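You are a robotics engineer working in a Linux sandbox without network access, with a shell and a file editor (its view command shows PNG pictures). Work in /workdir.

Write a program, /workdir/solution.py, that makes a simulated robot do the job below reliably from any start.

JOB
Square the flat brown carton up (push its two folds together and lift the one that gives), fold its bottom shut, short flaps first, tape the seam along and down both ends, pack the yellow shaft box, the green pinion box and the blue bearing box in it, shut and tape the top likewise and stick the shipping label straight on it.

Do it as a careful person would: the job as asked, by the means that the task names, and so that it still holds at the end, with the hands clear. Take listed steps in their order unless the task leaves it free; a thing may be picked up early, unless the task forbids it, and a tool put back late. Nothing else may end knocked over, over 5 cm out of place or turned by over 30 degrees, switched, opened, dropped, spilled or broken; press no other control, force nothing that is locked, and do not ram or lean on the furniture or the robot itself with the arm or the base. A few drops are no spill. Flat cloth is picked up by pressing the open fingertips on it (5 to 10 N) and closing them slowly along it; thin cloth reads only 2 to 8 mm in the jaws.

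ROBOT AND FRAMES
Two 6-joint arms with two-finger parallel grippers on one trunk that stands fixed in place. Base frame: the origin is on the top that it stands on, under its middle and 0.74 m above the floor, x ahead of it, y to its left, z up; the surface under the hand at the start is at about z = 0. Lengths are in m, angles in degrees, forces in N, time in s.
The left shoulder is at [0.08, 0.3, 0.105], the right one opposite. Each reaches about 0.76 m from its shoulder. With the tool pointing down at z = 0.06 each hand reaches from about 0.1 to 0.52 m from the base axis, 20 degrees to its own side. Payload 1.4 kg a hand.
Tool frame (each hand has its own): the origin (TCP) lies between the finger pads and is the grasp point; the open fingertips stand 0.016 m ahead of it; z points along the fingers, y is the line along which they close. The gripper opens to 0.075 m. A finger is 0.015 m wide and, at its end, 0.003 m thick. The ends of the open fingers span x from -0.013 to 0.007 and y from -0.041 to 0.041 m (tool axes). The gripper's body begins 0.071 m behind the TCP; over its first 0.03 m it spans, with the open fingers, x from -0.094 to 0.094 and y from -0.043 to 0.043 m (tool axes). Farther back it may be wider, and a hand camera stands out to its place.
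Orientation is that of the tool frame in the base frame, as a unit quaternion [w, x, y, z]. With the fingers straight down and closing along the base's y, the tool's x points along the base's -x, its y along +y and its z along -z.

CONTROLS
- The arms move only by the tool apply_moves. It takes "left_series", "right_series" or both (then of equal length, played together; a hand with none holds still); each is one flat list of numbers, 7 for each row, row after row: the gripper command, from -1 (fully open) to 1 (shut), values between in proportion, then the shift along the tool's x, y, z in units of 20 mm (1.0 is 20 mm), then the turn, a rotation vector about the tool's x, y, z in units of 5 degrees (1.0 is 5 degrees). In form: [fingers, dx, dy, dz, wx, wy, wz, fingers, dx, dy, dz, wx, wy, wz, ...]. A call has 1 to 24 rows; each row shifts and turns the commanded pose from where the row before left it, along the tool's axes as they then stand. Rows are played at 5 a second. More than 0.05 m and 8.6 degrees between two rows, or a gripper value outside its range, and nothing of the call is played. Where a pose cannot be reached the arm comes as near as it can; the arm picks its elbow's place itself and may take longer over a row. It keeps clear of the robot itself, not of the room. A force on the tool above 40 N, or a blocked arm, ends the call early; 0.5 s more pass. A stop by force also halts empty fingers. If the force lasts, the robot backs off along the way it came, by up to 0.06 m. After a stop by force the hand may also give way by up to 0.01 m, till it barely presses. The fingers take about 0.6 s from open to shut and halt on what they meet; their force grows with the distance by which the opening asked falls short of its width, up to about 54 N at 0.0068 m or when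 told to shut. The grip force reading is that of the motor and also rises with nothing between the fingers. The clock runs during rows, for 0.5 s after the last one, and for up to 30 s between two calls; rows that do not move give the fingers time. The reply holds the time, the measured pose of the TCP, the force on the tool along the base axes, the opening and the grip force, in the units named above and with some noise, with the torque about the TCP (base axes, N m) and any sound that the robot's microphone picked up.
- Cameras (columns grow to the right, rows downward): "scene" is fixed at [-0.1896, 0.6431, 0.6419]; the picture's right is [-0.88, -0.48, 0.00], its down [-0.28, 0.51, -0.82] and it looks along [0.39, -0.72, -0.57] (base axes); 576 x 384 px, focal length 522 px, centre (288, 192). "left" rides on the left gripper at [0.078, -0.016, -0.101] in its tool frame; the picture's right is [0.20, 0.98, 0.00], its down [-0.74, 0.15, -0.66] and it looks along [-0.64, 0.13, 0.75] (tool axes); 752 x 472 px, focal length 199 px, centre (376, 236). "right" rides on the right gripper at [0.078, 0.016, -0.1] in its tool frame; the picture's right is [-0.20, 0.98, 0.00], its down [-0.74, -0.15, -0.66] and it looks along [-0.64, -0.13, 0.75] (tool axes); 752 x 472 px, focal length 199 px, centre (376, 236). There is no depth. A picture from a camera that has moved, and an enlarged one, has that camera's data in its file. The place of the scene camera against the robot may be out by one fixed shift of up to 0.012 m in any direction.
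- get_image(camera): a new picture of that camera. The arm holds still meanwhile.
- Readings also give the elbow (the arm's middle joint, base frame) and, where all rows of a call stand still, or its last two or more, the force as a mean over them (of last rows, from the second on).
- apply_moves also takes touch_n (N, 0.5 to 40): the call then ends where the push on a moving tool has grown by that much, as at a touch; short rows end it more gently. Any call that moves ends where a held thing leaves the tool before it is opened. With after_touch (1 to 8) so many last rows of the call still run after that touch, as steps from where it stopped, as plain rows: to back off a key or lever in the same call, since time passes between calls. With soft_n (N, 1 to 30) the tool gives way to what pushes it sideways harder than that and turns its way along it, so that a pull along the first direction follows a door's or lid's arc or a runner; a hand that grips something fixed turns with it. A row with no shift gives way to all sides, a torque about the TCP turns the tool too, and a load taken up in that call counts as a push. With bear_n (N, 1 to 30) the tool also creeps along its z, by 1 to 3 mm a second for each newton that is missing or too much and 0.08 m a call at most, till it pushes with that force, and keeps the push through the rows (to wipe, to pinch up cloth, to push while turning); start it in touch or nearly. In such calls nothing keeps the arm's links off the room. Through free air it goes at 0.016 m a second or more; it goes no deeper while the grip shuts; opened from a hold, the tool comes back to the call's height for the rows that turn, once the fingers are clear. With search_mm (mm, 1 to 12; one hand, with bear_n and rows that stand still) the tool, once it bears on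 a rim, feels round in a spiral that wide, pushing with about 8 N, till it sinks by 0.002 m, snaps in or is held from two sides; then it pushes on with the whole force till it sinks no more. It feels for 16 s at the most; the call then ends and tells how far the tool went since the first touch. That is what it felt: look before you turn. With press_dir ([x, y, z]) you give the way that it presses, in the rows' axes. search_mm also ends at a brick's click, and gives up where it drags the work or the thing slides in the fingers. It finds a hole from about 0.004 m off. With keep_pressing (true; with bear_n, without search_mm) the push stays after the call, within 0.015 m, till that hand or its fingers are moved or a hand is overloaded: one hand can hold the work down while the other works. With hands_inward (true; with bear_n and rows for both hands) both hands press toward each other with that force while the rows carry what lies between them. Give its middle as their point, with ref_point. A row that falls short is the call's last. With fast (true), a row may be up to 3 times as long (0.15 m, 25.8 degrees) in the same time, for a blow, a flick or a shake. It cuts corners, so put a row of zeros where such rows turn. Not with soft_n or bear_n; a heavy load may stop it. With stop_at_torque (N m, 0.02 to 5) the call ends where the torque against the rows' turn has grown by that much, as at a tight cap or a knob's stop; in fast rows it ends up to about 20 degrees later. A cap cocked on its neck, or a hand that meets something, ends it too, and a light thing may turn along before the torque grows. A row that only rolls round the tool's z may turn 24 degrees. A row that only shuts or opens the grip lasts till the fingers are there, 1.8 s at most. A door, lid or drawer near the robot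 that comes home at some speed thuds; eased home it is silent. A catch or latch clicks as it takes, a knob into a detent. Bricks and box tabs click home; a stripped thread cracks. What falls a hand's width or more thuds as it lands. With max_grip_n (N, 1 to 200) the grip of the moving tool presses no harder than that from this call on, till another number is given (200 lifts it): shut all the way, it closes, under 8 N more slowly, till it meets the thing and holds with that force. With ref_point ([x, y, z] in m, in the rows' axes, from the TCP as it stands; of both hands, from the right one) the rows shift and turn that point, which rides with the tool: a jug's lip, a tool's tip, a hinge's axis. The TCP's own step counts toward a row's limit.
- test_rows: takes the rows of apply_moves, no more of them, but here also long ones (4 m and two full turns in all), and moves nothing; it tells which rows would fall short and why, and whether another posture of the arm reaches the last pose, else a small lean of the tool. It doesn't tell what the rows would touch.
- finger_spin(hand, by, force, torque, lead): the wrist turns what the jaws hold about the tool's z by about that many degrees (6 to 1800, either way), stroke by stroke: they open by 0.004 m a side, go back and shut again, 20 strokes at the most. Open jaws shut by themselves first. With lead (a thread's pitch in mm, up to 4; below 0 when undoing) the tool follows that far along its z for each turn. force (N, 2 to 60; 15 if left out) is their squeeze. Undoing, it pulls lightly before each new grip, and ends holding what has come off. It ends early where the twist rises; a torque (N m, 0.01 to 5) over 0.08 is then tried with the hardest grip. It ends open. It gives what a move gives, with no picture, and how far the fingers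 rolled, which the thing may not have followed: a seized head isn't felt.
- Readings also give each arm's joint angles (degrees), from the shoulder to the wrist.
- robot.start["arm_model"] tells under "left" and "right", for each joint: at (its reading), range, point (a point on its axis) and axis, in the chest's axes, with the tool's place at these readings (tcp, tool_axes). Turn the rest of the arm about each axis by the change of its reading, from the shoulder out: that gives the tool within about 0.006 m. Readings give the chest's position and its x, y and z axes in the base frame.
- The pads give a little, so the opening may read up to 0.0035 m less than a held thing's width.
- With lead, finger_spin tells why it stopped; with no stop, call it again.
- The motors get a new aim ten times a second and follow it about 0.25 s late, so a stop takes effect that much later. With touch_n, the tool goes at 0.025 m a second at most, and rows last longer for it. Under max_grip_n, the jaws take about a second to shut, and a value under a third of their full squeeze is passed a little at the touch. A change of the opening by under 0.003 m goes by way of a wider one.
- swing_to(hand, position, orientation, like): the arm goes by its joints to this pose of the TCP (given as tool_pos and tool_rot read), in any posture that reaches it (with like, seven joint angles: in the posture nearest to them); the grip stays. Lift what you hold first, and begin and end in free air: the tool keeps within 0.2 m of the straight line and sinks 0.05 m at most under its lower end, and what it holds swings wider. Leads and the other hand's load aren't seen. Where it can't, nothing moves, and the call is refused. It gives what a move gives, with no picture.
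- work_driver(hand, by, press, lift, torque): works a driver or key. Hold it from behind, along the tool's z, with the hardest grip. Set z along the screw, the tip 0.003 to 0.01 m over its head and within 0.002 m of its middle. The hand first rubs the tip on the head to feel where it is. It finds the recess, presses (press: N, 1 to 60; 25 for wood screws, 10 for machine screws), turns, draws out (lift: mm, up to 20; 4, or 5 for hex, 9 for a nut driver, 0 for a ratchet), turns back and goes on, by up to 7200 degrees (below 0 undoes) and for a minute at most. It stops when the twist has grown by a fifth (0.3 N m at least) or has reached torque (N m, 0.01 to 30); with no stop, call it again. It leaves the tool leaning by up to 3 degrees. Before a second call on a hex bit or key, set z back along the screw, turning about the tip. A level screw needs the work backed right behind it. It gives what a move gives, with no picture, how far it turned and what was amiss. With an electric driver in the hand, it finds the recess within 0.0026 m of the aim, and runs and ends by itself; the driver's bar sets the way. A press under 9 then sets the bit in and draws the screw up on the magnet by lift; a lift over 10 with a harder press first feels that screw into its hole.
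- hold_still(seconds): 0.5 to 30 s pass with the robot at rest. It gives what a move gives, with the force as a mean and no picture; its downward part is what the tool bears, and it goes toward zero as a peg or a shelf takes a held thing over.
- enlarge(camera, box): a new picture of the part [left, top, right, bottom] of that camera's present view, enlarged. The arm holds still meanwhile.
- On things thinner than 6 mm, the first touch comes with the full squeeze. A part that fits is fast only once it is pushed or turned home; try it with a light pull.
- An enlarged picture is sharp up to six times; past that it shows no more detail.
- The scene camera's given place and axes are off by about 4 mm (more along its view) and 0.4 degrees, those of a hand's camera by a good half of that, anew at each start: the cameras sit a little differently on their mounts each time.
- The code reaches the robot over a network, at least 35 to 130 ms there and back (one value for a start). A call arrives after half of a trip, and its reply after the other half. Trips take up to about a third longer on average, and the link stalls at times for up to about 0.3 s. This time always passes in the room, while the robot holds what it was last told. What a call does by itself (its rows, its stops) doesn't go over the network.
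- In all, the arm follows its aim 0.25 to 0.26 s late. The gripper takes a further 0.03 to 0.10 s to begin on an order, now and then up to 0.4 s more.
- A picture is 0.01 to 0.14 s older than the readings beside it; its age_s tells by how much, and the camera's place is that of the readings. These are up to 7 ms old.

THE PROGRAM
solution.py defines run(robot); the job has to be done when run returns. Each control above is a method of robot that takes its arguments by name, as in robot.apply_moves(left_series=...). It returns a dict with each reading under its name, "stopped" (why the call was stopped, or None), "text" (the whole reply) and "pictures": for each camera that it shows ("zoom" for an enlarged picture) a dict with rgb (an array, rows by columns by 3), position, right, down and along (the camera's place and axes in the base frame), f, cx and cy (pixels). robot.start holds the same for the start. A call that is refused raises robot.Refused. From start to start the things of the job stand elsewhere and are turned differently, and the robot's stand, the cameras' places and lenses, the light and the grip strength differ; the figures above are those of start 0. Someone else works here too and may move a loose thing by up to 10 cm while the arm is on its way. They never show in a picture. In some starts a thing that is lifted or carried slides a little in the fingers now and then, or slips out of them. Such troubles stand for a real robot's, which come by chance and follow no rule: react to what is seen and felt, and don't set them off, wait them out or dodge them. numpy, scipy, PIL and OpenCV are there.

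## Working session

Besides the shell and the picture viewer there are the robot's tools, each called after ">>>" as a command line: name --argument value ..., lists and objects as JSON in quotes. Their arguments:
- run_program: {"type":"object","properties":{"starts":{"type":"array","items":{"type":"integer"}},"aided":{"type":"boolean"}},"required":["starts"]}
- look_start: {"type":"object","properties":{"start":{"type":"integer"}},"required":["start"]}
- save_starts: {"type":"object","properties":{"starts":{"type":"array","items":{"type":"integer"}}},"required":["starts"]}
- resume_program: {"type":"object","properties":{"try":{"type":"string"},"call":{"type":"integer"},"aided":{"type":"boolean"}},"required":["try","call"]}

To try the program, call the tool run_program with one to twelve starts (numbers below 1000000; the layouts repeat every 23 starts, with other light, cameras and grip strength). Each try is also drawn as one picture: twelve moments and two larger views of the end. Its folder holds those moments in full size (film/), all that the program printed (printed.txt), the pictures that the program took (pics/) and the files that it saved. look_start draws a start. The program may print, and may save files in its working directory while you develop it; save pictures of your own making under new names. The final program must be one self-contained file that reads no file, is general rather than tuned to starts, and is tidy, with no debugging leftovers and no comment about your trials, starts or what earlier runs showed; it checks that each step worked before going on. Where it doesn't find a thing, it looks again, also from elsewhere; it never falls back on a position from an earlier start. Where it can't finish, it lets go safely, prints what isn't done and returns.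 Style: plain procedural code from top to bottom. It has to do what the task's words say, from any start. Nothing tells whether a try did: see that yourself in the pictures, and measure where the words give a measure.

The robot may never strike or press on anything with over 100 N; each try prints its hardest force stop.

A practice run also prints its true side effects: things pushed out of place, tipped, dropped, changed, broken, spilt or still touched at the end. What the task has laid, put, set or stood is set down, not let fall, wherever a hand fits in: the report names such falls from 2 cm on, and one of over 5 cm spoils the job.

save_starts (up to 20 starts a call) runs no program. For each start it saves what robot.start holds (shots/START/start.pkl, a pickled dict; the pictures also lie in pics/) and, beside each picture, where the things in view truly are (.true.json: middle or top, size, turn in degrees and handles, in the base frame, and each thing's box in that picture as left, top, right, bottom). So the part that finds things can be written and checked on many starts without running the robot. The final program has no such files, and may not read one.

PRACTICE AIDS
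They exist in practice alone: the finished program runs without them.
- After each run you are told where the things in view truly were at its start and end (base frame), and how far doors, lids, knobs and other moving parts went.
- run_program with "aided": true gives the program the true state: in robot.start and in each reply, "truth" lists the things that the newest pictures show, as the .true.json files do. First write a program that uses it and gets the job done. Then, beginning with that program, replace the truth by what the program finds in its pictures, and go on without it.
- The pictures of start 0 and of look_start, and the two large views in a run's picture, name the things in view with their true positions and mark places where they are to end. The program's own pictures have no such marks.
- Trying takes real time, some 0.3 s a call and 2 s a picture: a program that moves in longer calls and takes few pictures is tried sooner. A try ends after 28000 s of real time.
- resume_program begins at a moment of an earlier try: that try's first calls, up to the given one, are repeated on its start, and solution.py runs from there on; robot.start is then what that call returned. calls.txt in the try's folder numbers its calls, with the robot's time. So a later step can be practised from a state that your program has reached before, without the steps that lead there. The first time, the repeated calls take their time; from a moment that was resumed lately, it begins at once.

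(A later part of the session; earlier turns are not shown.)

```bash
cd /workdir && cat src/motion.py src/pictures.py
```

```text
# ---------------------------------------------------------------- moving

STATE = {}
AIM, TOLD, GRIP = {}, {}, {}        # for each hand: the pose wanted, the pose told to the motors, the opening
LOAD, WEIGHT = {}, {}               # for each hand: balls that fill what it holds, and its weight
WORLD = {}                          # for each thing: the blocks to keep clear of
STIFFNESS = np.array([80.0, 80.0, 80.0, 10.0, 10.0, 10.0])     # of the joints, N m per radian


class Slipped(Trouble):
    """A held thing left the fingers."""


def note(reply):
    STATE["reply"] = reply
    return reply


def reading(hand, reply):
    w, x, y, z = reply[hand + "_tool_rot"]
    return pose(reply[hand + "_tool_pos"], Rotation.from_quat([x, y, z, w]).as_matrix())


def tool(hand):
    return as_true(hand, reading(hand, STATE["reply"]))


def opening(hand):
    return STATE["reply"][hand + "_width"]


def force(hand):
    reply = STATE["reply"]
    return np.array(reply.get(hand + "_mean force", reply[hand + "_ft_force"]))


def lag(hand, point=TIP):
    """How far a point of the tool is from where it was told to be."""
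    return at(tool(hand), point) - at(AIM[hand], point)


def carrying(hand, balls=np.zeros((0, 4)), weight=0.0):
    LOAD[hand], WEIGHT[hand] = balls, weight


def connect(robot):
    STATE["robot"] = robot
    note(robot.start)
    for hand in SIDE:
        carrying(hand)
        set_aim(hand, tool(hand))
        GRIP[hand] = 0.075


def placing(point, R, local=TIP):
    """The tool pose with axes R that brings a point of the tool to a place."""
    return pose(point - R @ np.asarray(local, float), R)


def reachable(hand, T):
    """The pose itself, or the one that the joints' limits allow in its stead."""
    q, margin = inverse(hand, T)
    if margin >= 0.5:
        return T
    print("clipped", hand, T[:3, 3].round(3), q.round(0), round(margin, 1))  # DBG
    if margin < -15:
        raise Trouble(f"the {hand} arm does not reach")
    low, high = joint_limits(hand)
    low[2] = 24
    return forward(hand, np.clip(q, low + 0.6, high - 0.6))[0]


def pressing(hand, T, *loads):
    """The command that makes the soft arm stand at T while it exerts forces, each given with its point."""
    q = inverse(hand, T)[0]
    _, (shoulder, elbow, wrist, centre) = forward(hand, q)
    across = heading(q[0] + 90)
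    axes = np.array([Z, across, across, across, unit(np.cross(centre - wrist, across)), -T[:3, 2]])
    points = np.array([arm_base(hand), shoulder, elbow, wrist, centre, centre])
    torque = sum(np.cross(axes, point - points) @ push for point, push in loads)
    low, high = joint_limits(hand)
    return forward(hand, np.clip(q + np.degrees(torque / STIFFNESS), low + 1, high - 1))[0]


def command(hand, T):
    """What to tell the motors so that the hand, with what it holds, comes to T."""
    if WEIGHT[hand]:
        T = pressing(hand, T, (at(T, LOAD[hand][:, :3].mean(0)), WEIGHT[hand] * Z))
    return as_read(hand, T)


def set_aim(hand, T):
    AIM[hand], TOLD[hand] = T, command(hand, T)


def aim_after_stop(hand, path, why):
    """Where the commanded pose lies after a call was ended early."""
    row = re.search(r"row (\d+)", why)
    here = tool(hand)
    if not row or "row's line" not in why:
        return here
    k = min(int(row.group(1)), len(path) - 1)
    along = [blend(path[i - 1], path[i], s) for i in range(max(1, k - 2), k + 1) for s in np.linspace(0, 1, 21)]
    return min(along, key=lambda T: np.hypot(*(np.array(gap(T, here)) * (1, 0.001))))


def play(tracks, **options):
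    """Play equally long lists of poses, one pose a row. Returns why it stopped early, or None."""
    count = len(next(iter(tracks.values())))
    size = int(np.ceil(count / np.ceil(count / 24)))
    for first in range(0, count, size):
        series, paths = {}, {}
        for hand, poses in tracks.items():
            paths[hand] = [AIM[hand]] + [reachable(hand, T) for T in poses[first:first + size]]
            rows = []
            for T in paths[hand][1:]:
                T = command(hand, T)
                stride = np.max(np.array(gap(TOLD[hand], T)) / (0.049, 8.5)) / (3 if options.get("fast") else 1)
                T = blend(TOLD[hand], T, 1 / stride) if stride > 1 else T
                step, TOLD[hand] = inv(TOLD[hand]) @ T, T
                rows += [1 - GRIP[hand] / 0.0375, *(step[:3, 3] / 0.02), *(np.degrees(rotvec(step[:3, :3])) / 5)]
            series[hand + "_series"], AIM[hand] = [float(v) for v in rows], paths[hand][-1]
        reply = note(STATE["robot"].apply_moves(**series, **options))
        why = reply["stopped"]
        for hand in SIDE:
            if "now the measured one" in (why or "") or (hand in paths and "out of reach" in reply["text"]):
                set_aim(hand, tool(hand))
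            elif why and hand in paths:
                set_aim(hand, aim_after_stop(hand, paths[hand], why))
        why = why or ("out of reach" if "out of reach" in reply["text"] else None)
        if why:
            if "as was asked" not in why: print("   stop:", why)  # DBG
            if "left the tool" in why:
                raise Slipped("it slipped out of the fingers")
            return why
    return None


def move(goals, speed=0.15, turn=35.0, **options):
    """Take one or both hands along straight lines through their poses, in step with each other."""
    goals = {hand: np.reshape(poses, (-1, 4, 4)) for hand, poses in goals.items()}
    tracks = {hand: [AIM[hand]] for hand in goals}
    for k in range(len(next(iter(goals.values())))):
        gaps = np.array([gap(tracks[hand][-1], goals[hand][k]) for hand in goals])
        rows = max(1, int(np.ceil(5 * np.max(gaps / (speed, turn)) - 0.01)))
        for hand in goals:
            begin = tracks[hand][-1]
            tracks[hand] += [blend(begin, goals[hand][k], (i + 1) / rows) for i in range(rows)]
    return play({hand: poses[1:] for hand, poses in tracks.items()}, **options)


def go(hand, goals, speed=0.15, turn=35.0, **options):
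    return move({hand: goals}, speed, turn, **options)


def nudge(hand, shift, speed=0.15, **options):
    return go(hand, shifted(AIM[hand], shift), speed, **options)


def feel(hand, T, way, before=0.012, beyond=0.018):
    """Bring the hand along a way on to what it should just touch at T; returns the shift at which it did."""
    go(hand, shifted(T, -before * way))
    depths = [-1.0]
    for _ in range(6):
        stopped = go(hand, shifted(T, beyond * way), 0.025, touch_n=5)
        depths.append((at(tool(hand), TIP) - at(T, TIP)) @ way)
        if not stopped or depths[-1] - depths[-2] < 0.002:
            break
    print("   touch", np.round(depths[1:], 4), bool(stopped))  # DBG
    return depths[-1] * way


def jaws(hand, width, **options):
    GRIP[hand] = width
    play({hand: [AIM[hand]]}, **options)
    return opening(hand)


# ---------------------------------------------------------------- finding a way through free air

JOINT_WEIGHT = np.array([1.0, 1.0, 1.0, 0.8, 0.8, 0.6])


def gripper_balls(hand):
    return np.vstack([finger_balls(max(GRIP[hand], opening(hand))), palm_balls(hand), LOAD[hand]])


def body_now(hand):
    return arm_balls(hand, inverse(hand, tool(hand))[0], gripper_balls(hand))


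def things(*but):
    return [b for name, blocks in WORLD.items() if name not in but for b in blocks]


def off_itself(hand, balls):
    """The gripper's distance from its own upper arm and foot, and the whole arm's from the mast."""
    foot = string_of(arm_base(hand), arm_base(hand) - 0.07 * Z, 0.045, 2)
    return np.minimum.reduce([off_balls(balls[..., :-18, :], balls[..., -7:, :]), off_balls(balls[..., :-14, :], foot),
                              off_balls(balls, MAST)]) - 0.01


def joint_line(a, b, step):
    return np.linspace(a, b, 2 + int(np.linalg.norm((b - a) * JOINT_WEIGHT) / step))


def plan(hand, target, wanted=0.025):
    """Joint angles that lead to a target and keep clear of everything, as far as the two ends themselves do."""
    gripper, blocks, other = gripper_balls(hand), things(), body_now(OTHER[hand])
    ends = np.array([inverse(hand, AIM[hand])[0], target])

    def room(q):
        balls = arm_balls(hand, q, gripper)
        return np.stack([off_blocks(balls[:, :-3], blocks), off_table(balls), off_balls(balls, other), off_itself(hand, balls)], -1)

    def free(q):
        away = np.linalg.norm((q[:, None] - ends) * JOINT_WEIGHT, axis=-1)
        needed = np.minimum(wanted, np.min(at_ends - 0.004 + 0.0007 * away[..., None], 1))
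        back, margin = inverse(hand, forward(hand, q)[0])
        return np.all(room(q) >= needed, -1) & (np.abs(back - q).max(-1) < 1) & (margin > np.minimum(1, away.min(1) - 3))

    at_ends = room(ends)
    random, (low, high) = np.random.default_rng(0), joint_limits(hand)
    for count, spread in ((0, 0), (100, 15), (200, 30), (400, 55)):
        samples = ends[0] + random.random((count, 1)) * (ends[1] - ends[0]) + random.normal(0, spread, (count, 6))
        lifted = [inverse(hand, shifted(T, d))[0] for T in forward(hand, ends)[0] for d in (0.05 * Z, 0.12 * Z, -0.05 * T[:3, 2])]
        samples = np.clip(np.vstack([samples, lifted]), low + 3, high - 3)
        nodes = np.vstack([ends, samples[free(samples)]])
        cost = np.linalg.norm((nodes[:, None] - nodes) * JOINT_WEIGHT, axis=-1) + 8
        tried = set()
        for _ in range(30 + 2 * count):
            before = dijkstra(cost, indices=1, return_predecessors=True)[1]
            if before[0] < 0:
                break
            path = [0]
            while path[-1] != 1:
                path.append(before[path[-1]])
            for a, b in zip(path, path[1:]):
                if (a, b) not in tried and not free(joint_line(nodes[a], nodes[b], 3.0)).all():
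                    cost[a, b] = cost[b, a] = 0
                    break
                tried.add((a, b))
            else:
                return nodes[path]
    if wanted > 0.01:
        return plan(hand, target, 0.008)
    raise Trouble(f"the {hand} arm finds no free way")


def settle(hand):
    """In free air a light hand is where it was told to be; if it seems not to be, the reckoning has strayed."""
    distance, angle = gap(tool(hand), AIM[hand])
    if distance < 0.011 and angle < 2.4:
        return False
    print(f"   settle {hand} {distance:.3f} {angle:.1f}")  # DBG
    set_aim(hand, tool(hand))
    return True


def travel(hand, goal):
    """Move a hand through free air to a pose or to joint angles; gently if it holds something."""
    target = inverse(hand, reachable(hand, goal))[0] if np.shape(goal) == (4, 4) else np.asarray(goal, float)
    loaded = len(LOAD[hand]) > 0
    stride = (0.026, 5.5) if WEIGHT[hand] else (0.04, 7.6) if loaded else (0.06, 13.0)
    settle(hand)
    for _ in range(3):
        corners = plan(hand, target)
        poses = []
        for a, b in zip(corners, corners[1:]):
            fine = forward(hand, np.linspace(a, b, 11))[0]
            steps = np.array([gap(A, B) for A, B in zip(fine, fine[1:])]) / stride
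            rows = int(np.ceil(max(10 * steps.max(), np.abs(b - a).max() / 14, 0.1)))
            poses += list(forward(hand, np.linspace(a, b, rows + 1)[1:])[0])
        if not play({hand: poses}, fast=not loaded):
            if settle(hand):
                go(hand, poses[-1])
            return
    raise Trouble(f"the {hand} arm met something on its way")


def raised(hand, T, height):
    """A pose so much higher, with the fingers leaning outward as far as the reach asks for."""
    across = heading(bearing(T[:3, 3] - arm_base(hand)) - 90)
    options = pose(T[:3, 3] + height * Z, rot(across, np.arange(0, 61, 2)) @ T[:3, :3])
    return options[np.argmax(np.minimum(inverse(hand, options)[1], 7))]


def rest_pose(hand):
    return np.array([5.0 * SIDE[hand], -25, 95, 65, 0, 0])


# ---------------------------------------------------------------- choosing how to hold the hand

def touching(point, R, push, width):
    """The tool poses with axes R at which the fingers, coming along push, just touch at a point."""
    balls = finger_balls(width)[:8]
    way = np.einsum("...ji,...j->...i", R, np.broadcast_to(push, R.shape[:-1]))
    ahead = np.max(way @ balls[:, :3].T + balls[:, 3], -1) - way @ TIP
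    return placing(point - ahead[..., None] * push, R)


def awkwardness(hand, options, width, blocks, others=None, load=np.zeros((0, 4))):
    """For each option (a row of poses, each with its blocks) how near it comes to joint limits and to things."""
    gripper = np.vstack([finger_balls(width), palm_balls(hand)])
    gripper[:, 3] -= np.maximum(0, 0.028 - 0.25 * (TIP[2] - gripper[:, 2]))
    q, margin = inverse(hand, options)
    margin = np.minimum(margin, 82 - np.abs(q[..., 4]))
    margin = np.where(np.abs(np.diff(q, axis=1)).max((1, 2), initial=0) > 75, -90, margin.min(1))
    cost = 100 - margin
    best = np.argsort(-margin)[:600]
    best = best[margin[best] > 0]
    room = np.ones(len(best))
    for k in range(options.shape[1] if len(best) else 0):
        balls = arm_balls(hand, q[best, k], np.vstack([gripper, load]))
        itself = off_itself(hand, balls)
        room = np.minimum.reduce([room, off_blocks(balls[:, :-3], blocks[k]), off_table(balls), np.where(itself < 0.005, -1, itself)])
        if others is not None:
            room = np.minimum(room, off_balls(balls, others[k]))
    cost[best] = np.exp(-margin[best] / 9) + np.exp(-np.maximum(room, -0.03) / 0.009)
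    STATE["why"] = margin, dict(zip(best, room))  # DBG
    return cost


def best_option(hand, options, width, blocks, others=None, extra=0.0):
    cost = awkwardness(hand, options, width, blocks, others) + extra
    k = np.argmin(cost)
    print(f"   option {hand} {k} cost {cost[k]:.2f} margin {STATE['why'][0][k]:.0f} room {STATE['why'][1].get(k, 0):.3f}")  # DBG
    if cost[k] > 6:
        raise Trouble(f"the {hand} hand has no room")
    return options[k]


def best_track(hand, options, width, blocks, extra=0.0, others=None):
    """For each waypoint which of its optional poses to take, so that the joints move little in between."""
    cost = extra + np.array([awkwardness(hand, poses[:, None], width, [b], others) for poses, b in zip(options, blocks)])
    q = inverse(hand, options)[0]
    total, before = cost[0], []
    for k in range(1, len(options)):
        steps = total[:, None] + np.sum(((q[k - 1, :, None, 3:] - q[k, None, :, 3:]) / 70) ** 2, -1)
        before.append(np.argmin(steps, 0))
        total = np.min(steps, 0) + cost[k]
    picks = [np.argmin(total)]
    for links in reversed(before):
        picks.insert(0, links[picks[0]])
    print(f"   track {hand}", np.array(picks), cost[range(len(picks)), picks].round(1))  # DBG
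    if cost[range(len(picks)), picks].max() > 6:
        raise Trouble(f"the {hand} hand has no room")
    return picks


def best_pair(options, width, blocks, extra=None):
    """One option for each hand, so that the two also keep clear of each other."""
    costs, picks, bodies = {}, {}, {}
    for hand in SIDE:
        cost = awkwardness(hand, options[hand], width, blocks) + (extra[hand] if extra else 0)
        order = np.argsort(cost)[:400]
        picks[hand] = np.concatenate([order[:12], order[12:60:4], order[60::16]])
        costs[hand] = cost[picks[hand]]
        gripper = np.vstack([finger_balls(width)[::2], palm_balls(hand)])
        bodies[hand] = arm_balls(hand, inverse(hand, options[hand][picks[hand]])[0], gripper)[..., :-10, :]
    room = np.array([off_balls(body, bodies["right"]).min(-1) for body in bodies["left"]])
    total = costs["left"][:, None] + costs["right"] + np.exp(-np.maximum(room - 0.008, -0.03) / 0.009)
    i, j = np.unravel_index(np.argmin(total), total.shape)
    print(f"   pair {picks['left'][i]} {picks['right'][j]} cost {costs['left'][i]:.2f} {costs['right'][j]:.2f} room {room[i, j]:.3f}")  # DBG
    if total[i, j] > 8:
        raise Trouble("the hands have no room")
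    return {"left": options["left"][picks["left"][i]], "right": options["right"][picks["right"][j]]}


# ---------------------------------------------------------------- pictures

def camera_pose(picture):
    R = np.column_stack([picture["right"], picture["down"], picture["along"]])
    return pose(picture["position"], Rotation.from_matrix(R).as_matrix())


def project(picture, points):
    p = at(inv(picture["pose"]), points)
    return p[..., :2] / np.maximum(p[..., 2:], 1e-3) * picture["f"] + (picture["cx"] - 0.5, picture["cy"] - 0.5)


def rays(picture, pixels):
    xy = (np.asarray(pixels, float) - (picture["cx"] - 0.5, picture["cy"] - 0.5)) / picture["f"]
    return np.concatenate([xy, np.ones_like(xy[..., :1])], -1) @ picture["pose"][:3, :3].T


def on_level(picture, pixels, height):
    d, eye = rays(picture, pixels), picture["pose"][:3, 3]
    return eye + d * ((height - eye[2]) / np.minimum(d[..., 2:], -1e-3))


def take(camera, box=None):
    robot = STATE["robot"]
    if box is None:
        reply = robot.get_image(camera=camera)
    else:
        reply = robot.enlarge(camera=camera, box=[int(round(v)) for v in box])
    if "truth" in reply: STATE["truth"] = reply["truth"]; SEEN.update(truth())  # DBG
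    picture = reply["pictures"][camera if box is None else "zoom"]
    fix = tool(camera) @ inv(reading(camera, STATE["reply"])) if camera in SIDE else pose()
    return dict(picture, pose=fix @ camera_pose(picture), camera=camera)
```

```bash
cd /workdir && cat src/carton.py src/aid.py src/steps.py
```

```text
# ---------------------------------------------------------------- handling the carton

CARTON = {"K": None, "corner": 2.0, "bottom": [0.0] * 4, "top": [0.0] * 4}
END = {"bottom": -1, "top": 1}


def carton_at(**changes):
    return carton_blocks(**{**CARTON, **changes})


def set_carton(**changes):
    CARTON.update(changes)
    WORLD["carton"] = carton_at()


def upper_end():
    return "top" if CARTON["K"][2, 2] > 0 else "bottom"


def on_table(K, height=0.0):
    lowest = min(T[2, 3] - np.abs(T[2, :3]) @ half for T, half in carton_at(K=K))
    return shifted(K, (height - lowest) * Z)


def facing(K, long):
    """Which of the two long or the two short walls is on each hand's side."""
    k = int(long)
    if (K @ carton_walls(90)[k][0])[1, 0] < 0:
        k += 2
    return {"left": k, "right": (k + 2) % 4}


def squeeze_plan(goal, lift):
    """Both hands' poses before, on and after two walls. To lift, the fingers stand steeply: only their ends have grip."""
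    K = CARTON["K"]
    share = np.clip(np.arange(-2, 9) / 6, 0, 1)
    path = np.array([K, K] + [on_table(blend(K, goal, s), lift) for s in share[2:-2]] + [goal, goal])
    tilts = np.linspace(-1, 1, 9) * (32 if lift else 72)
    toward, first, last = grid(np.arange(0, 360, 10), tilts, tilts)
    apart = np.outer([0.025] + [0] * 9 + [0.025], Z)
    holds = touching(apart, pointing(toward[:, None], first[:, None] + np.outer(last - first, share), 0), -Z, 0.06)
    room = np.array([0, 0.07, 0.036]) - 0.03 * np.abs(np.column_stack([0 * toward, cos(toward), sin(toward)]))
    high_up = sum(T[2, :3] * max(0, 0.12 - T[2, 3]) for T in (K, goal))
    options, outward = {}, {}
    for hand, k in facing(path[5], abs(path[5, 1, 1]) > abs(path[5, 1, 0])).items():
        wall = carton_walls(CARTON["corner"])[k][0]
        spots = pose(X * CARD / 2 + np.clip(high_up @ wall[:3, :3], -room, room), frame(X, Y))
        options[hand], outward[hand] = path @ wall @ spots[:, None] @ holds, (path @ wall)[:, :3, 0]
    extra = (0.3 if lift else 0.8) * sin(toward) ** 4 + (first / 90) ** 4 + (last / 90) ** 4 + ((last - first) / 80) ** 2
    return best_pair(options, 0.06, [carton_at(K=T) + things("carton") for T in path], dict.fromkeys(SIDE, extra)), outward


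def carry(goal):
    """Take the carton between both hands and slide it to another pose, or lift it if it is to be tipped."""
    goal = on_table(goal)
    lift = 0.015 if goal[2, :3] @ CARTON["K"][2, :3] < 0.9 else 0.0
    tracks, outward = squeeze_plan(goal, lift)
    for hand in SIDE:
        GRIP[hand] = 0.06
        travel(hand, tracks[hand][0])
    pressed = {hand: [pressing(hand, shifted(T, -0.004 * out), (at(T, TIP), -6 * out)) for T, out in zip(tracks[hand], outward[hand])]
               for hand in SIDE}
    move({hand: [tracks[hand][1], pressed[hand][1]] for hand in SIDE}, 0.06)
    sh("squeeze")  # DBG
    move({hand: pressed[hand][2:6] for hand in SIDE}, 0.06, 22)
    sh("half")  # DBG
    move({hand: pressed[hand][6:-1] for hand in SIDE}, 0.06, 22)
    sh("carried")  # DBG
    move({hand: tracks[hand][-2:] for hand in SIDE}, 0.06)
    set_carton(K=goal)


def level_pose(yaw):
    """The carton the same way up as it is, in the work place and with its length along a heading."""
    K = CARTON["K"]
    return pose(WORK, rot(Z, yaw + 180 * round((bearing(K[:3, 0]) - yaw) / 180)) @ rot(X, 0 if K[2, 2] > 0 else 180))


def bring(goal):
    """Carry the carton to a pose, until it is seen to stand there."""
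    goal = on_table(goal)
    for _ in range(4):
        distance, angle = gap(CARTON["K"], goal)
        if distance < 0.015 and angle < 6:
            return
        carry(goal)
        see_carton()
        sh("brought", [])  # DBG
    raise Trouble("the carton did not go where it should")


def hinge_frame(end, k):
    """A flap's hinge: x outward, z along the open flap."""
    T, _, height = carton_walls(CARTON["corner"])[k]
    return CARTON["K"] @ T @ pose(END[end] * height / 2 * Z, rot(X, 0 if end == "top" else 180))


def flaps_at(angles):
    """The blocks to keep clear of when some of the upper flaps, given by number, stand at other angles."""
    end = upper_end()
    return carton_at(**{end: [angles.get(k, now) for k, now in enumerate(CARTON[end])]}) + things("carton")


def flap_options(k, angles, aside=0.0):
    """Ways to bend an upper flap with shut fingers: poses before it and on it, their cost, and the forces needed."""
    askew, tilt, raising, roll = grid(np.arange(-90, 91, 10), np.arange(20, 61, 5), (0, 15), np.arange(-45, 46, 15))
    hinge = hinge_frame(upper_end(), k)
    F = hinge @ pose(aside * Y, rot(Y, -angles))
    F[0] = F[0] @ pose(0.025 * X)
    axes = pointing((bearing(-hinge[:3, 0]) + askew)[:, None], tilt[:, None] - np.outer(raising, angles / 135), roll[:, None])
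    pushes = -np.interp(angles, (0, 30, 90), (1, 4, 4.5))[:, None] * F[:, :3, 0]
    return touching((F @ [CARD / 2, 0, 0.072, 1])[:, :3], axes, -F[:, :3, 0], 0.0), (askew / 100) ** 2 + (roll / 100) ** 2, pushes


def sweep(first, last, count=10):
    return np.array([first, *np.linspace(first, last, count)])


def bend(tracks, pushes, seconds):
    for hand, track in tracks.items():
        GRIP[hand] = 0.0
        travel(hand, track[0])
    if move({hand: [pressing(hand, T, (at(T, TIP), push)) for T, push in zip(track, pushes[hand])][1:] for hand, track in tracks.items()}, 0.08):
        raise Trouble("a hand met something at the flaps")
    note(STATE["robot"].hold_still(seconds=seconds))
    sh("bent")  # DBG


def crease_short_flaps():
    """Bend both in so far that they spring back to level.

    Over the packed boxes the far one can't go that far. It is held down until a long flap leans over it."""
    taper, packer = STATE["taper"], STATE["packer"]
    flaps, side = facing(CARTON["K"], False), facing(CARTON["K"], True)[packer]
    packed = upper_end() == "top"
    angles = {taper: sweep(0, 133 if packed else 148), packer: sweep(0, 148)}
    options, extra, pushes = {}, {}, {}
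    for hand in SIDE:
        options[hand], extra[hand], pushes[hand] = flap_options(flaps[hand], angles[hand], 0.025 * SIDE[taper] * packed)
    if packed:
        extra[taper] = extra[taper] + awkwardness(taper, options[taper][:, -1:], 0.0, [flaps_at({side: 50, flaps[taper]: 140})])
    tracks = best_pair(options, 0.0, [flaps_at({flaps[taper]: a, flaps[packer]: b}) for a, b in zip(angles[taper], angles[packer])], extra)
    bend(tracks, pushes, 4)
    if packed:
        low = tracks[taper][-1]
        move({packer: tracks[packer][-2:3:-1], taper: [pressing(taper, low, (at(low, TIP), -9 * Z))] * 6}, 0.12)
        set_carton(top=[{flaps[taper]: 133, flaps[packer]: 88}.get(k, 0) for k in range(4)])
        sh("held")  # DBG
        ways, cost, push = flap_options(side, sweep(0, 50, 4))
        track = best_option(packer, ways, 0.0, [flaps_at({side: a}) for a in sweep(0, 50, 4)], [body_now(taper)] * 5, cost)
        bend({packer: track}, {packer: push}, 3)
        go(packer, track[-2:0:-1])
        tracks = {taper: np.array([*tracks[taper], low])}
    move({hand: track[-2:3:-1] for hand, track in tracks.items()}, 0.12)
    sh("free")  # DBG
    set_carton(**{upper_end(): [28 * (packed and k == side) if k % 2 else 88 for k in range(4)]})


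def crease_long_flaps():
    """Bend both down flat; they spring back half way."""
    flaps = facing(CARTON["K"], True)
    angles = {hand: sweep(min(CARTON[upper_end()][k], 25), 90, 7) for hand, k in flaps.items()}
    options, extra, pushes = {}, {}, {}
    for hand in SIDE:
        options[hand], extra[hand], pushes[hand] = flap_options(flaps[hand], angles[hand])
    tracks = best_pair(options, 0.0, [flaps_at({flaps["left"]: a, flaps["right"]: b}) for a, b in zip(angles["left"], angles["right"])], extra)
    bend(tracks, pushes, 4)
    move({hand: track[-2:1:-1] for hand, track in tracks.items()}, 0.12)
    sh("free")  # DBG
    set_carton(**{upper_end(): [88, 50, 88, 50]})

BOXES = {"yellow shaft box": (0.165, 0.036, 0.034), "green pinion box": (0.054, 0.054, 0.03), "blue bearing box": (0.052, 0.052, 0.02)}
PLACE = {}
def put(name, T, size):
    PLACE[name] = T
    WORLD[name] = [block(T, size)]
def see_box(name, camera):
    take(camera); t = truth().get(name)
    if t: put(name, pose(t['centre'], rot(Z, t['yaw'])), BOXES[name])
    return bool(t)
def see_carton():
    c = true_carton()
    if not c['fresh']: take('scene'); c = true_carton()
    set_carton(K=c['K'], corner=c['corner'], bottom=list(c['bottom']), top=list(c['top']))
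def set_gun_at(G):
    PLACE['gun'] = G; WORLD['gun'] = [block(G @ pose([-0.1415,0.0505,0]), (0.307,0.125,0.058))]; STATE.setdefault('gun home', G)
def set_gun(t): set_gun_at(pose(t['centre'], rot(Z, t['yaw'])) @ pose([0.1415,-0.0505,0]))
def see_gun(camera):
    take(camera); t = truth().get('red tape gun')
    if t: set_gun(t)
    return bool(t)
def survey():
    if 'scene' not in STATE['robot'].start['pictures']:
        for c in ('left','right','scene'): take(c)
    see_carton()
    for n, t in SEEN.items():
        if n in BOXES or n in ('leaflet','label feeder'): put(n, pose(t['centre'], rot(Z, t['yaw'])), t['size'])
    if 'red tape gun' in SEEN: set_gun(SEEN['red tape gun'])
    STATE['taper'] = 'left' if 'gun' not in PLACE or PLACE['gun'][1,3] > 0 else 'right'
    STATE['packer'] = OTHER[STATE['taper']]
def find_boxes():
    hand = STATE['packer']
    if all(n in PLACE for n in BOXES): return
    travel(hand, pose([0.3, 0.25*SIDE[hand], 0.2], pointing(-10*SIDE[hand], 15, 0)))
    for n in BOXES:
        if n not in PLACE: see_box(n, hand)
TABLE = {5: {'left': [0.2, -0.2, 0.1, 5.3, -0.8, -1.8, 0.0214, -0.0003, -0.0082], 'right': [0.3, -0.3, -0.1, 1.5, -0.2, -1.2, 0.0049, -0.002, -0.0053]}, 7: {'left': [0.2, 0.2, -0.3, 0.6, -0.4, 0.8, 0.0003, 0.0006, -0.0025], 'right': [-0.4, -0.0, 0.0, -1.8, 1.8, 0.2, -0.0085, -0.0027, -0.0006]}, 11: {'left': [0.1, 0.0, -0.0, 0.0, -0.8, 1.6, -0.001, 0.003, -0.0021], 'right': [-0.1, -0.1, 0.3, 1.9, 1.1, -0.3, 0.0081, -0.0028, -0.0034]}, 12: {'left': [0.2, -0.1, 0.1, 2.0, -0.3, 1.8, 0.0077, 0.001, -0.004], 'right': [-0.0, 0.1, -0.2, -2.4, -1.0, 0.8, -0.0119, 0.0034, -0.0004]}, 14: {'left': [-0.4, 0.0, 0.0, 2.5, 0.8, -0.1, 0.0094, -0.0002, -0.0043], 'right': [-0.3, -0.3, 0.1, 2.3, 1.7, 1.9, 0.009, -0.0017, -0.0056]}}
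def known_errors(s):
    for h in SIDE:
        told = TOLD[h]; JOINT_ERROR[h], BASE_ERROR[h] = np.array(TABLE[s][h][:6]), np.array(TABLE[s][h][6:]); AIM[h] = as_true(h, told)


# ---------------------------------------------------------------- the small boxes

def box_holds(name, T, tilt):
    """The tool poses from above that take a box across its width."""
    size = BOXES[name]
    turns = np.arange(0, 360, 180 if size[0] > 0.07 else 90)
    return T @ placing((max(0.005 + tilt / 9000, size[2] - 0.024) - size[2] / 2) * Z, pointing(turns, tilt, 0))


def box_balls(name, held):
    length, width, height = BOXES[name]
    ends = np.array([length - height, 0, 0]) / 2
    rows = [string_of(-ends + y * Y, ends + y * Y, 0.55 * height, 3) for y in ((height - width) / 2, (width - height) / 2)]
    return carried(held, np.vstack(rows))


def pick_box(name, places, tilt):
    """Take a box so that it can be set down at one of the places. Returns that place and the tool's pose there."""
    hand = STATE["packer"]
    GRIP[hand] = 0.075
    for _ in range(4):
        seen = PLACE[name]
        holds = box_holds(name, seen, tilt)
        ends = np.array([place @ inv(seen) @ holds for place in places])
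        cost = awkwardness(hand, np.stack([holds, shifted(holds, 0.04 * Z)], 1), 0.075, [things(name)] * 2)
        cost = cost + awkwardness(hand, ends.reshape(-1, 1, 4, 4), BOXES[name][1], [things(name)]).reshape(len(places), -1)
        i, j = np.unravel_index(np.argmin(cost), cost.shape)
        print("   pick", name, cost.min().round(2))  # DBG
        travel(hand, raised(hand, holds[j], 0.06))
        if see_box(name, hand) and gap(PLACE[name], seen)[0] < 0.02:
            break
    hold = min(box_holds(name, PLACE[name], tilt), key=lambda T: gap(T, holds[j])[1])
    GRIP[hand] = min(0.075, BOXES[name][1] + 0.026)
    go(hand, [shifted(hold, 0.035 * Z), hold], 0.08)
    jaws(hand, 0.0, max_grip_n=30)
    carrying(hand, box_balls(name, inv(hold) @ PLACE[name]))
    del WORLD[name]
    go(hand, raised(hand, hold, 0.06))
    if abs(opening(hand) - BOXES[name][1]) > 0.008:
        raise Slipped(f"the {name} is not in the fingers")
    return places[i], ends[i, j]


def move_box(name, places, tilt=0, over=0.05, slide=np.zeros(3)):
    """Carry a box to one of the places; it comes straight down from a height and then slides the last bit."""
    hand = STATE["packer"]
    for _ in range(4):
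        try:
            place, end = pick_box(name, places, tilt)
            way = [raised(hand, shifted(end, -slide), height) for height in np.linspace(over, 0.012, 1 + int(over / 0.03))]
            travel(hand, way[0])
            go(hand, way[1:], 0.1)
            sh("low", [hand])  # DBG
            go(hand, shifted(end, -0.002 * Z), 0.04)
        except Slipped:
            carrying(hand)
            see_box(name, hand) or see_box(name, "scene")
            continue
        jaws(hand, BOXES[name][1] + 0.01)
        carrying(hand)
        put(name, place, BOXES[name])
        go(hand, way[::-1])
        print("   set", name, place[:3, 3].round(3), {k: v for k, v in truth().get(name, {}).items() if k in ("centre", "yaw", "tilt")})  # DBG
        return
    raise Trouble(f"the {name} could not be moved")


# For each box: its place along and across the carton, the fingers' tilt, and how far it slides along the floor.
PACKING = ((0.035, 0.046, 13, 0.018), (0.085, -0.03, 34, 0.03), (0.018, -0.03, 13, 0.0))


def pack():
    """The long box goes along one wall and the two small ones along the other; the hand leans off the wall."""
    side = SIDE[STATE["taper"]]
    for name, (x, y, tilt, slide) in zip(BOXES, PACKING):
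        K = CARTON["K"]
        away = bearing(K[:3, 3] - arm_base(STATE["packer"]))
        floor = flat_pose(K[0, 3], K[1, 3], away + wrap(bearing(K[:3, 0]) - away, 180), 2 * CARD + 0.004)
        place = floor @ pose((x, side * y, BOXES[name][2] / 2), rot(X, 10 * side * np.sign(y)))
        move_box(name, place @ pose(R=rot(Z, np.arange(0, 360, 180 if BOXES[name][0] > 0.07 else 90))), tilt, 0.21, slide * floor[:3, 0])
        see_carton()


def outline(T, size):
    x, y = grid(np.linspace(-0.5, 0.5, 7) * size[0], np.linspace(-0.5, 0.5, 3) * size[1])
    return carried(T, np.column_stack([x, y, 0 * x, 0 * x]))


def clear_the_middle():
    """Set the small boxes aside, in front of the packing arm."""
    side = SIDE[STATE["packer"]]
    for name in BOXES:
        if np.min(side * outline(PLACE[name], BOXES[name])[:, 1]) > 0.255:
            continue
        size = BOXES[name]
        spots = [flat_pose(x, side * y, yaw, size[2] / 2) for x, y, yaw in zip(*grid(np.arange(0.2, 0.321, 0.02), (0.3, 0.33, 0.37), (0, 90, 180, 270)))]
        spots = [T for T in spots if size[0] < 0.07 or (abs(T[0, 0]) > 0.9 and 0.23 < T[0, 3] < 0.27 and abs(T[1, 3]) > 0.32)]
        room = np.array([min(0.035, off_blocks(outline(T, size), things(name))) + 0.1 * side * T[1, 3] for T in spots])
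        move_box(name, [T for T, r in zip(spots, room) if r > room.max() - 0.002])


# ---------------------------------------------------------------- squaring the carton up

WORK, SEAM_HEADING = np.array([0.25, 0.0, 0.0]), 25.0


def lying_frame():
    """On the table under the wall that the carton lies on, x toward the fold that rises."""
    x, y, _ = carton_at()[1][0][:3, 3]
    return flat_pose(x, y, bearing(CARTON["K"][:3, 0]))


def draw_to_middle():
    """Slide the flat carton under two fingertips to where both hands reach its folds."""
    goal = pose(WORK + 0.01 * X, rot(Z, 90 * SIDE[STATE["taper"]])) @ pose(-0.055 * X)
    for _ in range(3):
        C = lying_frame()
        if gap(C, goal)[0] < 0.02 and gap(C, goal)[1] < 4:
            return
        path = np.array([blend(C, goal, s) for s in np.linspace(0, 1, 5)])
        options, extra = {}, {}
        for hand, spots in ((STATE["taper"], (0.11, 0.15, 0.19)), (STATE["packer"], (-0.09, -0.06))):
            x, y, toward, tilt, roll = grid(spots, (-0.03, 0.03), np.arange(0, 360, 30), (10, 25, 40), (-60, 0, 60))
            options[hand] = path @ placing(np.column_stack([x, y, 0 * x + 0.013]), pointing(toward, tilt, roll))[:, None]
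            extra[hand], GRIP[hand] = tilt / 200 - np.abs(x), 0.0
        tracks = best_pair(options, 0.0, [things("carton")] * 5, extra)
        for hand in SIDE:
            travel(hand, shifted(tracks[hand][0], 0.04 * Z))
            tracks[hand] = shifted(tracks[hand], feel(hand, tracks[hand][0], -Z))
        ways = {hand: unit(track[-1, :3, 3] - track[0, :3, 3]) for hand, track in tracks.items()}
        move({hand: [pressing(hand, T, (at(T, TIP), -6 * Z + 3 * ways[hand] * (k > 0))) for k, T in enumerate(track)]
              for hand, track in tracks.items()}, 0.06)
        sh("dragged")  # DBG
        move({hand: [track[-1], shifted(track[-1], 0.05 * Z)] for hand, track in tracks.items()})
        see_carton()


def square_up():
    """Stop one fold with a hand, push the other one up and over, and bend the corners past square so that they stay."""
    pusher, stopper = STATE["taper"], STATE["packer"]
    C = lying_frame()
    along = C[:3, 0]
    GRIP[stopper] = GRIP[pusher] = 0.0
    stops = placing(at(C, (-0.133, 0, 0.002)), pointing(bearing(along) + 5 * SIDE[stopper], [22, 40], 90 * SIDE[stopper]))
    travel(stopper, shifted(stops[0], 0.04 * Z))
    stops = shifted(stops, feel(stopper, stops[0], -Z) - 0.004 * Z)
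    go(stopper, stops[0])
    sh("stop", [stopper])  # DBG

    angles = np.array([2, 5, 10, 20, 32, 45, 60, 75, 90, 105, 120, 135])
    folds = at(C, np.column_stack([LENGTH / 2 + 0.172 * cos(angles), 0 * angles, CARD + 0.172 * sin(angles)]))
    ways = unit(at(C, (-LENGTH / 2, 0, 0)) - folds)
    pushes = np.interp(angles, (2, 5, 10, 60, 90, 135), (5, 7, 10, 10, 7, 5))[:, None] * ways
    askew, tilt, lean, roll = grid((-10, 0, 10), np.arange(-10, 31, 5), np.arange(-30, 31, 10), (-90, 90))
    axes = rot(along, lean) @ pointing(bearing(-along) + askew, tilt, roll)
    options = placing((folds + 0.003 * along)[:, None], axes, TIP - 0.003 * Z)
    extra = [((tilt - np.interp(a, (10, 75), (25, 0))) / (6 + a / 4)) ** 2 + (lean / (10 + a)) ** 2 + (askew / 30) ** 2 for a in angles]
    track = options[range(len(angles)), best_track(pusher, shifted(options, 0.01 * (Z + along)), 0.0, [things("carton")] * len(angles), extra)]
    beside = shifted(track[0], 0.012 * along)
    travel(pusher, shifted(beside, 0.04 * Z))
    track = shifted(track, feel(pusher, beside, -Z, 0.006, 0.024) + 0.006 * Z)
    track = shifted(track, feel(pusher, track[0], -along, 0.012, 0.04))
    pressed = np.array([pressing(pusher, T, (at(T, TIP), push)) for T, push in zip(track, pushes)])
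    sh("in")  # DBG
    for k in range(8):
        go(pusher, pressed[k], 0.06)
        sh(str(angles[k]))  # DBG
    move({pusher: pressed[8], stopper: stops[1]}, 0.07)
    for _ in range(1):
        go(pusher, pressed[9:], 0.1)
        note(STATE["robot"].hold_still(seconds=10))
        sh("136")  # DBG
        go(pusher, track[-2:7:-1], 0.12)
        sh("back")  # DBG
    go(pusher, shifted(track[8], 0.1 * along))
    nudge(stopper, 0.05 * Z - 0.04 * along)
    see_carton()
```

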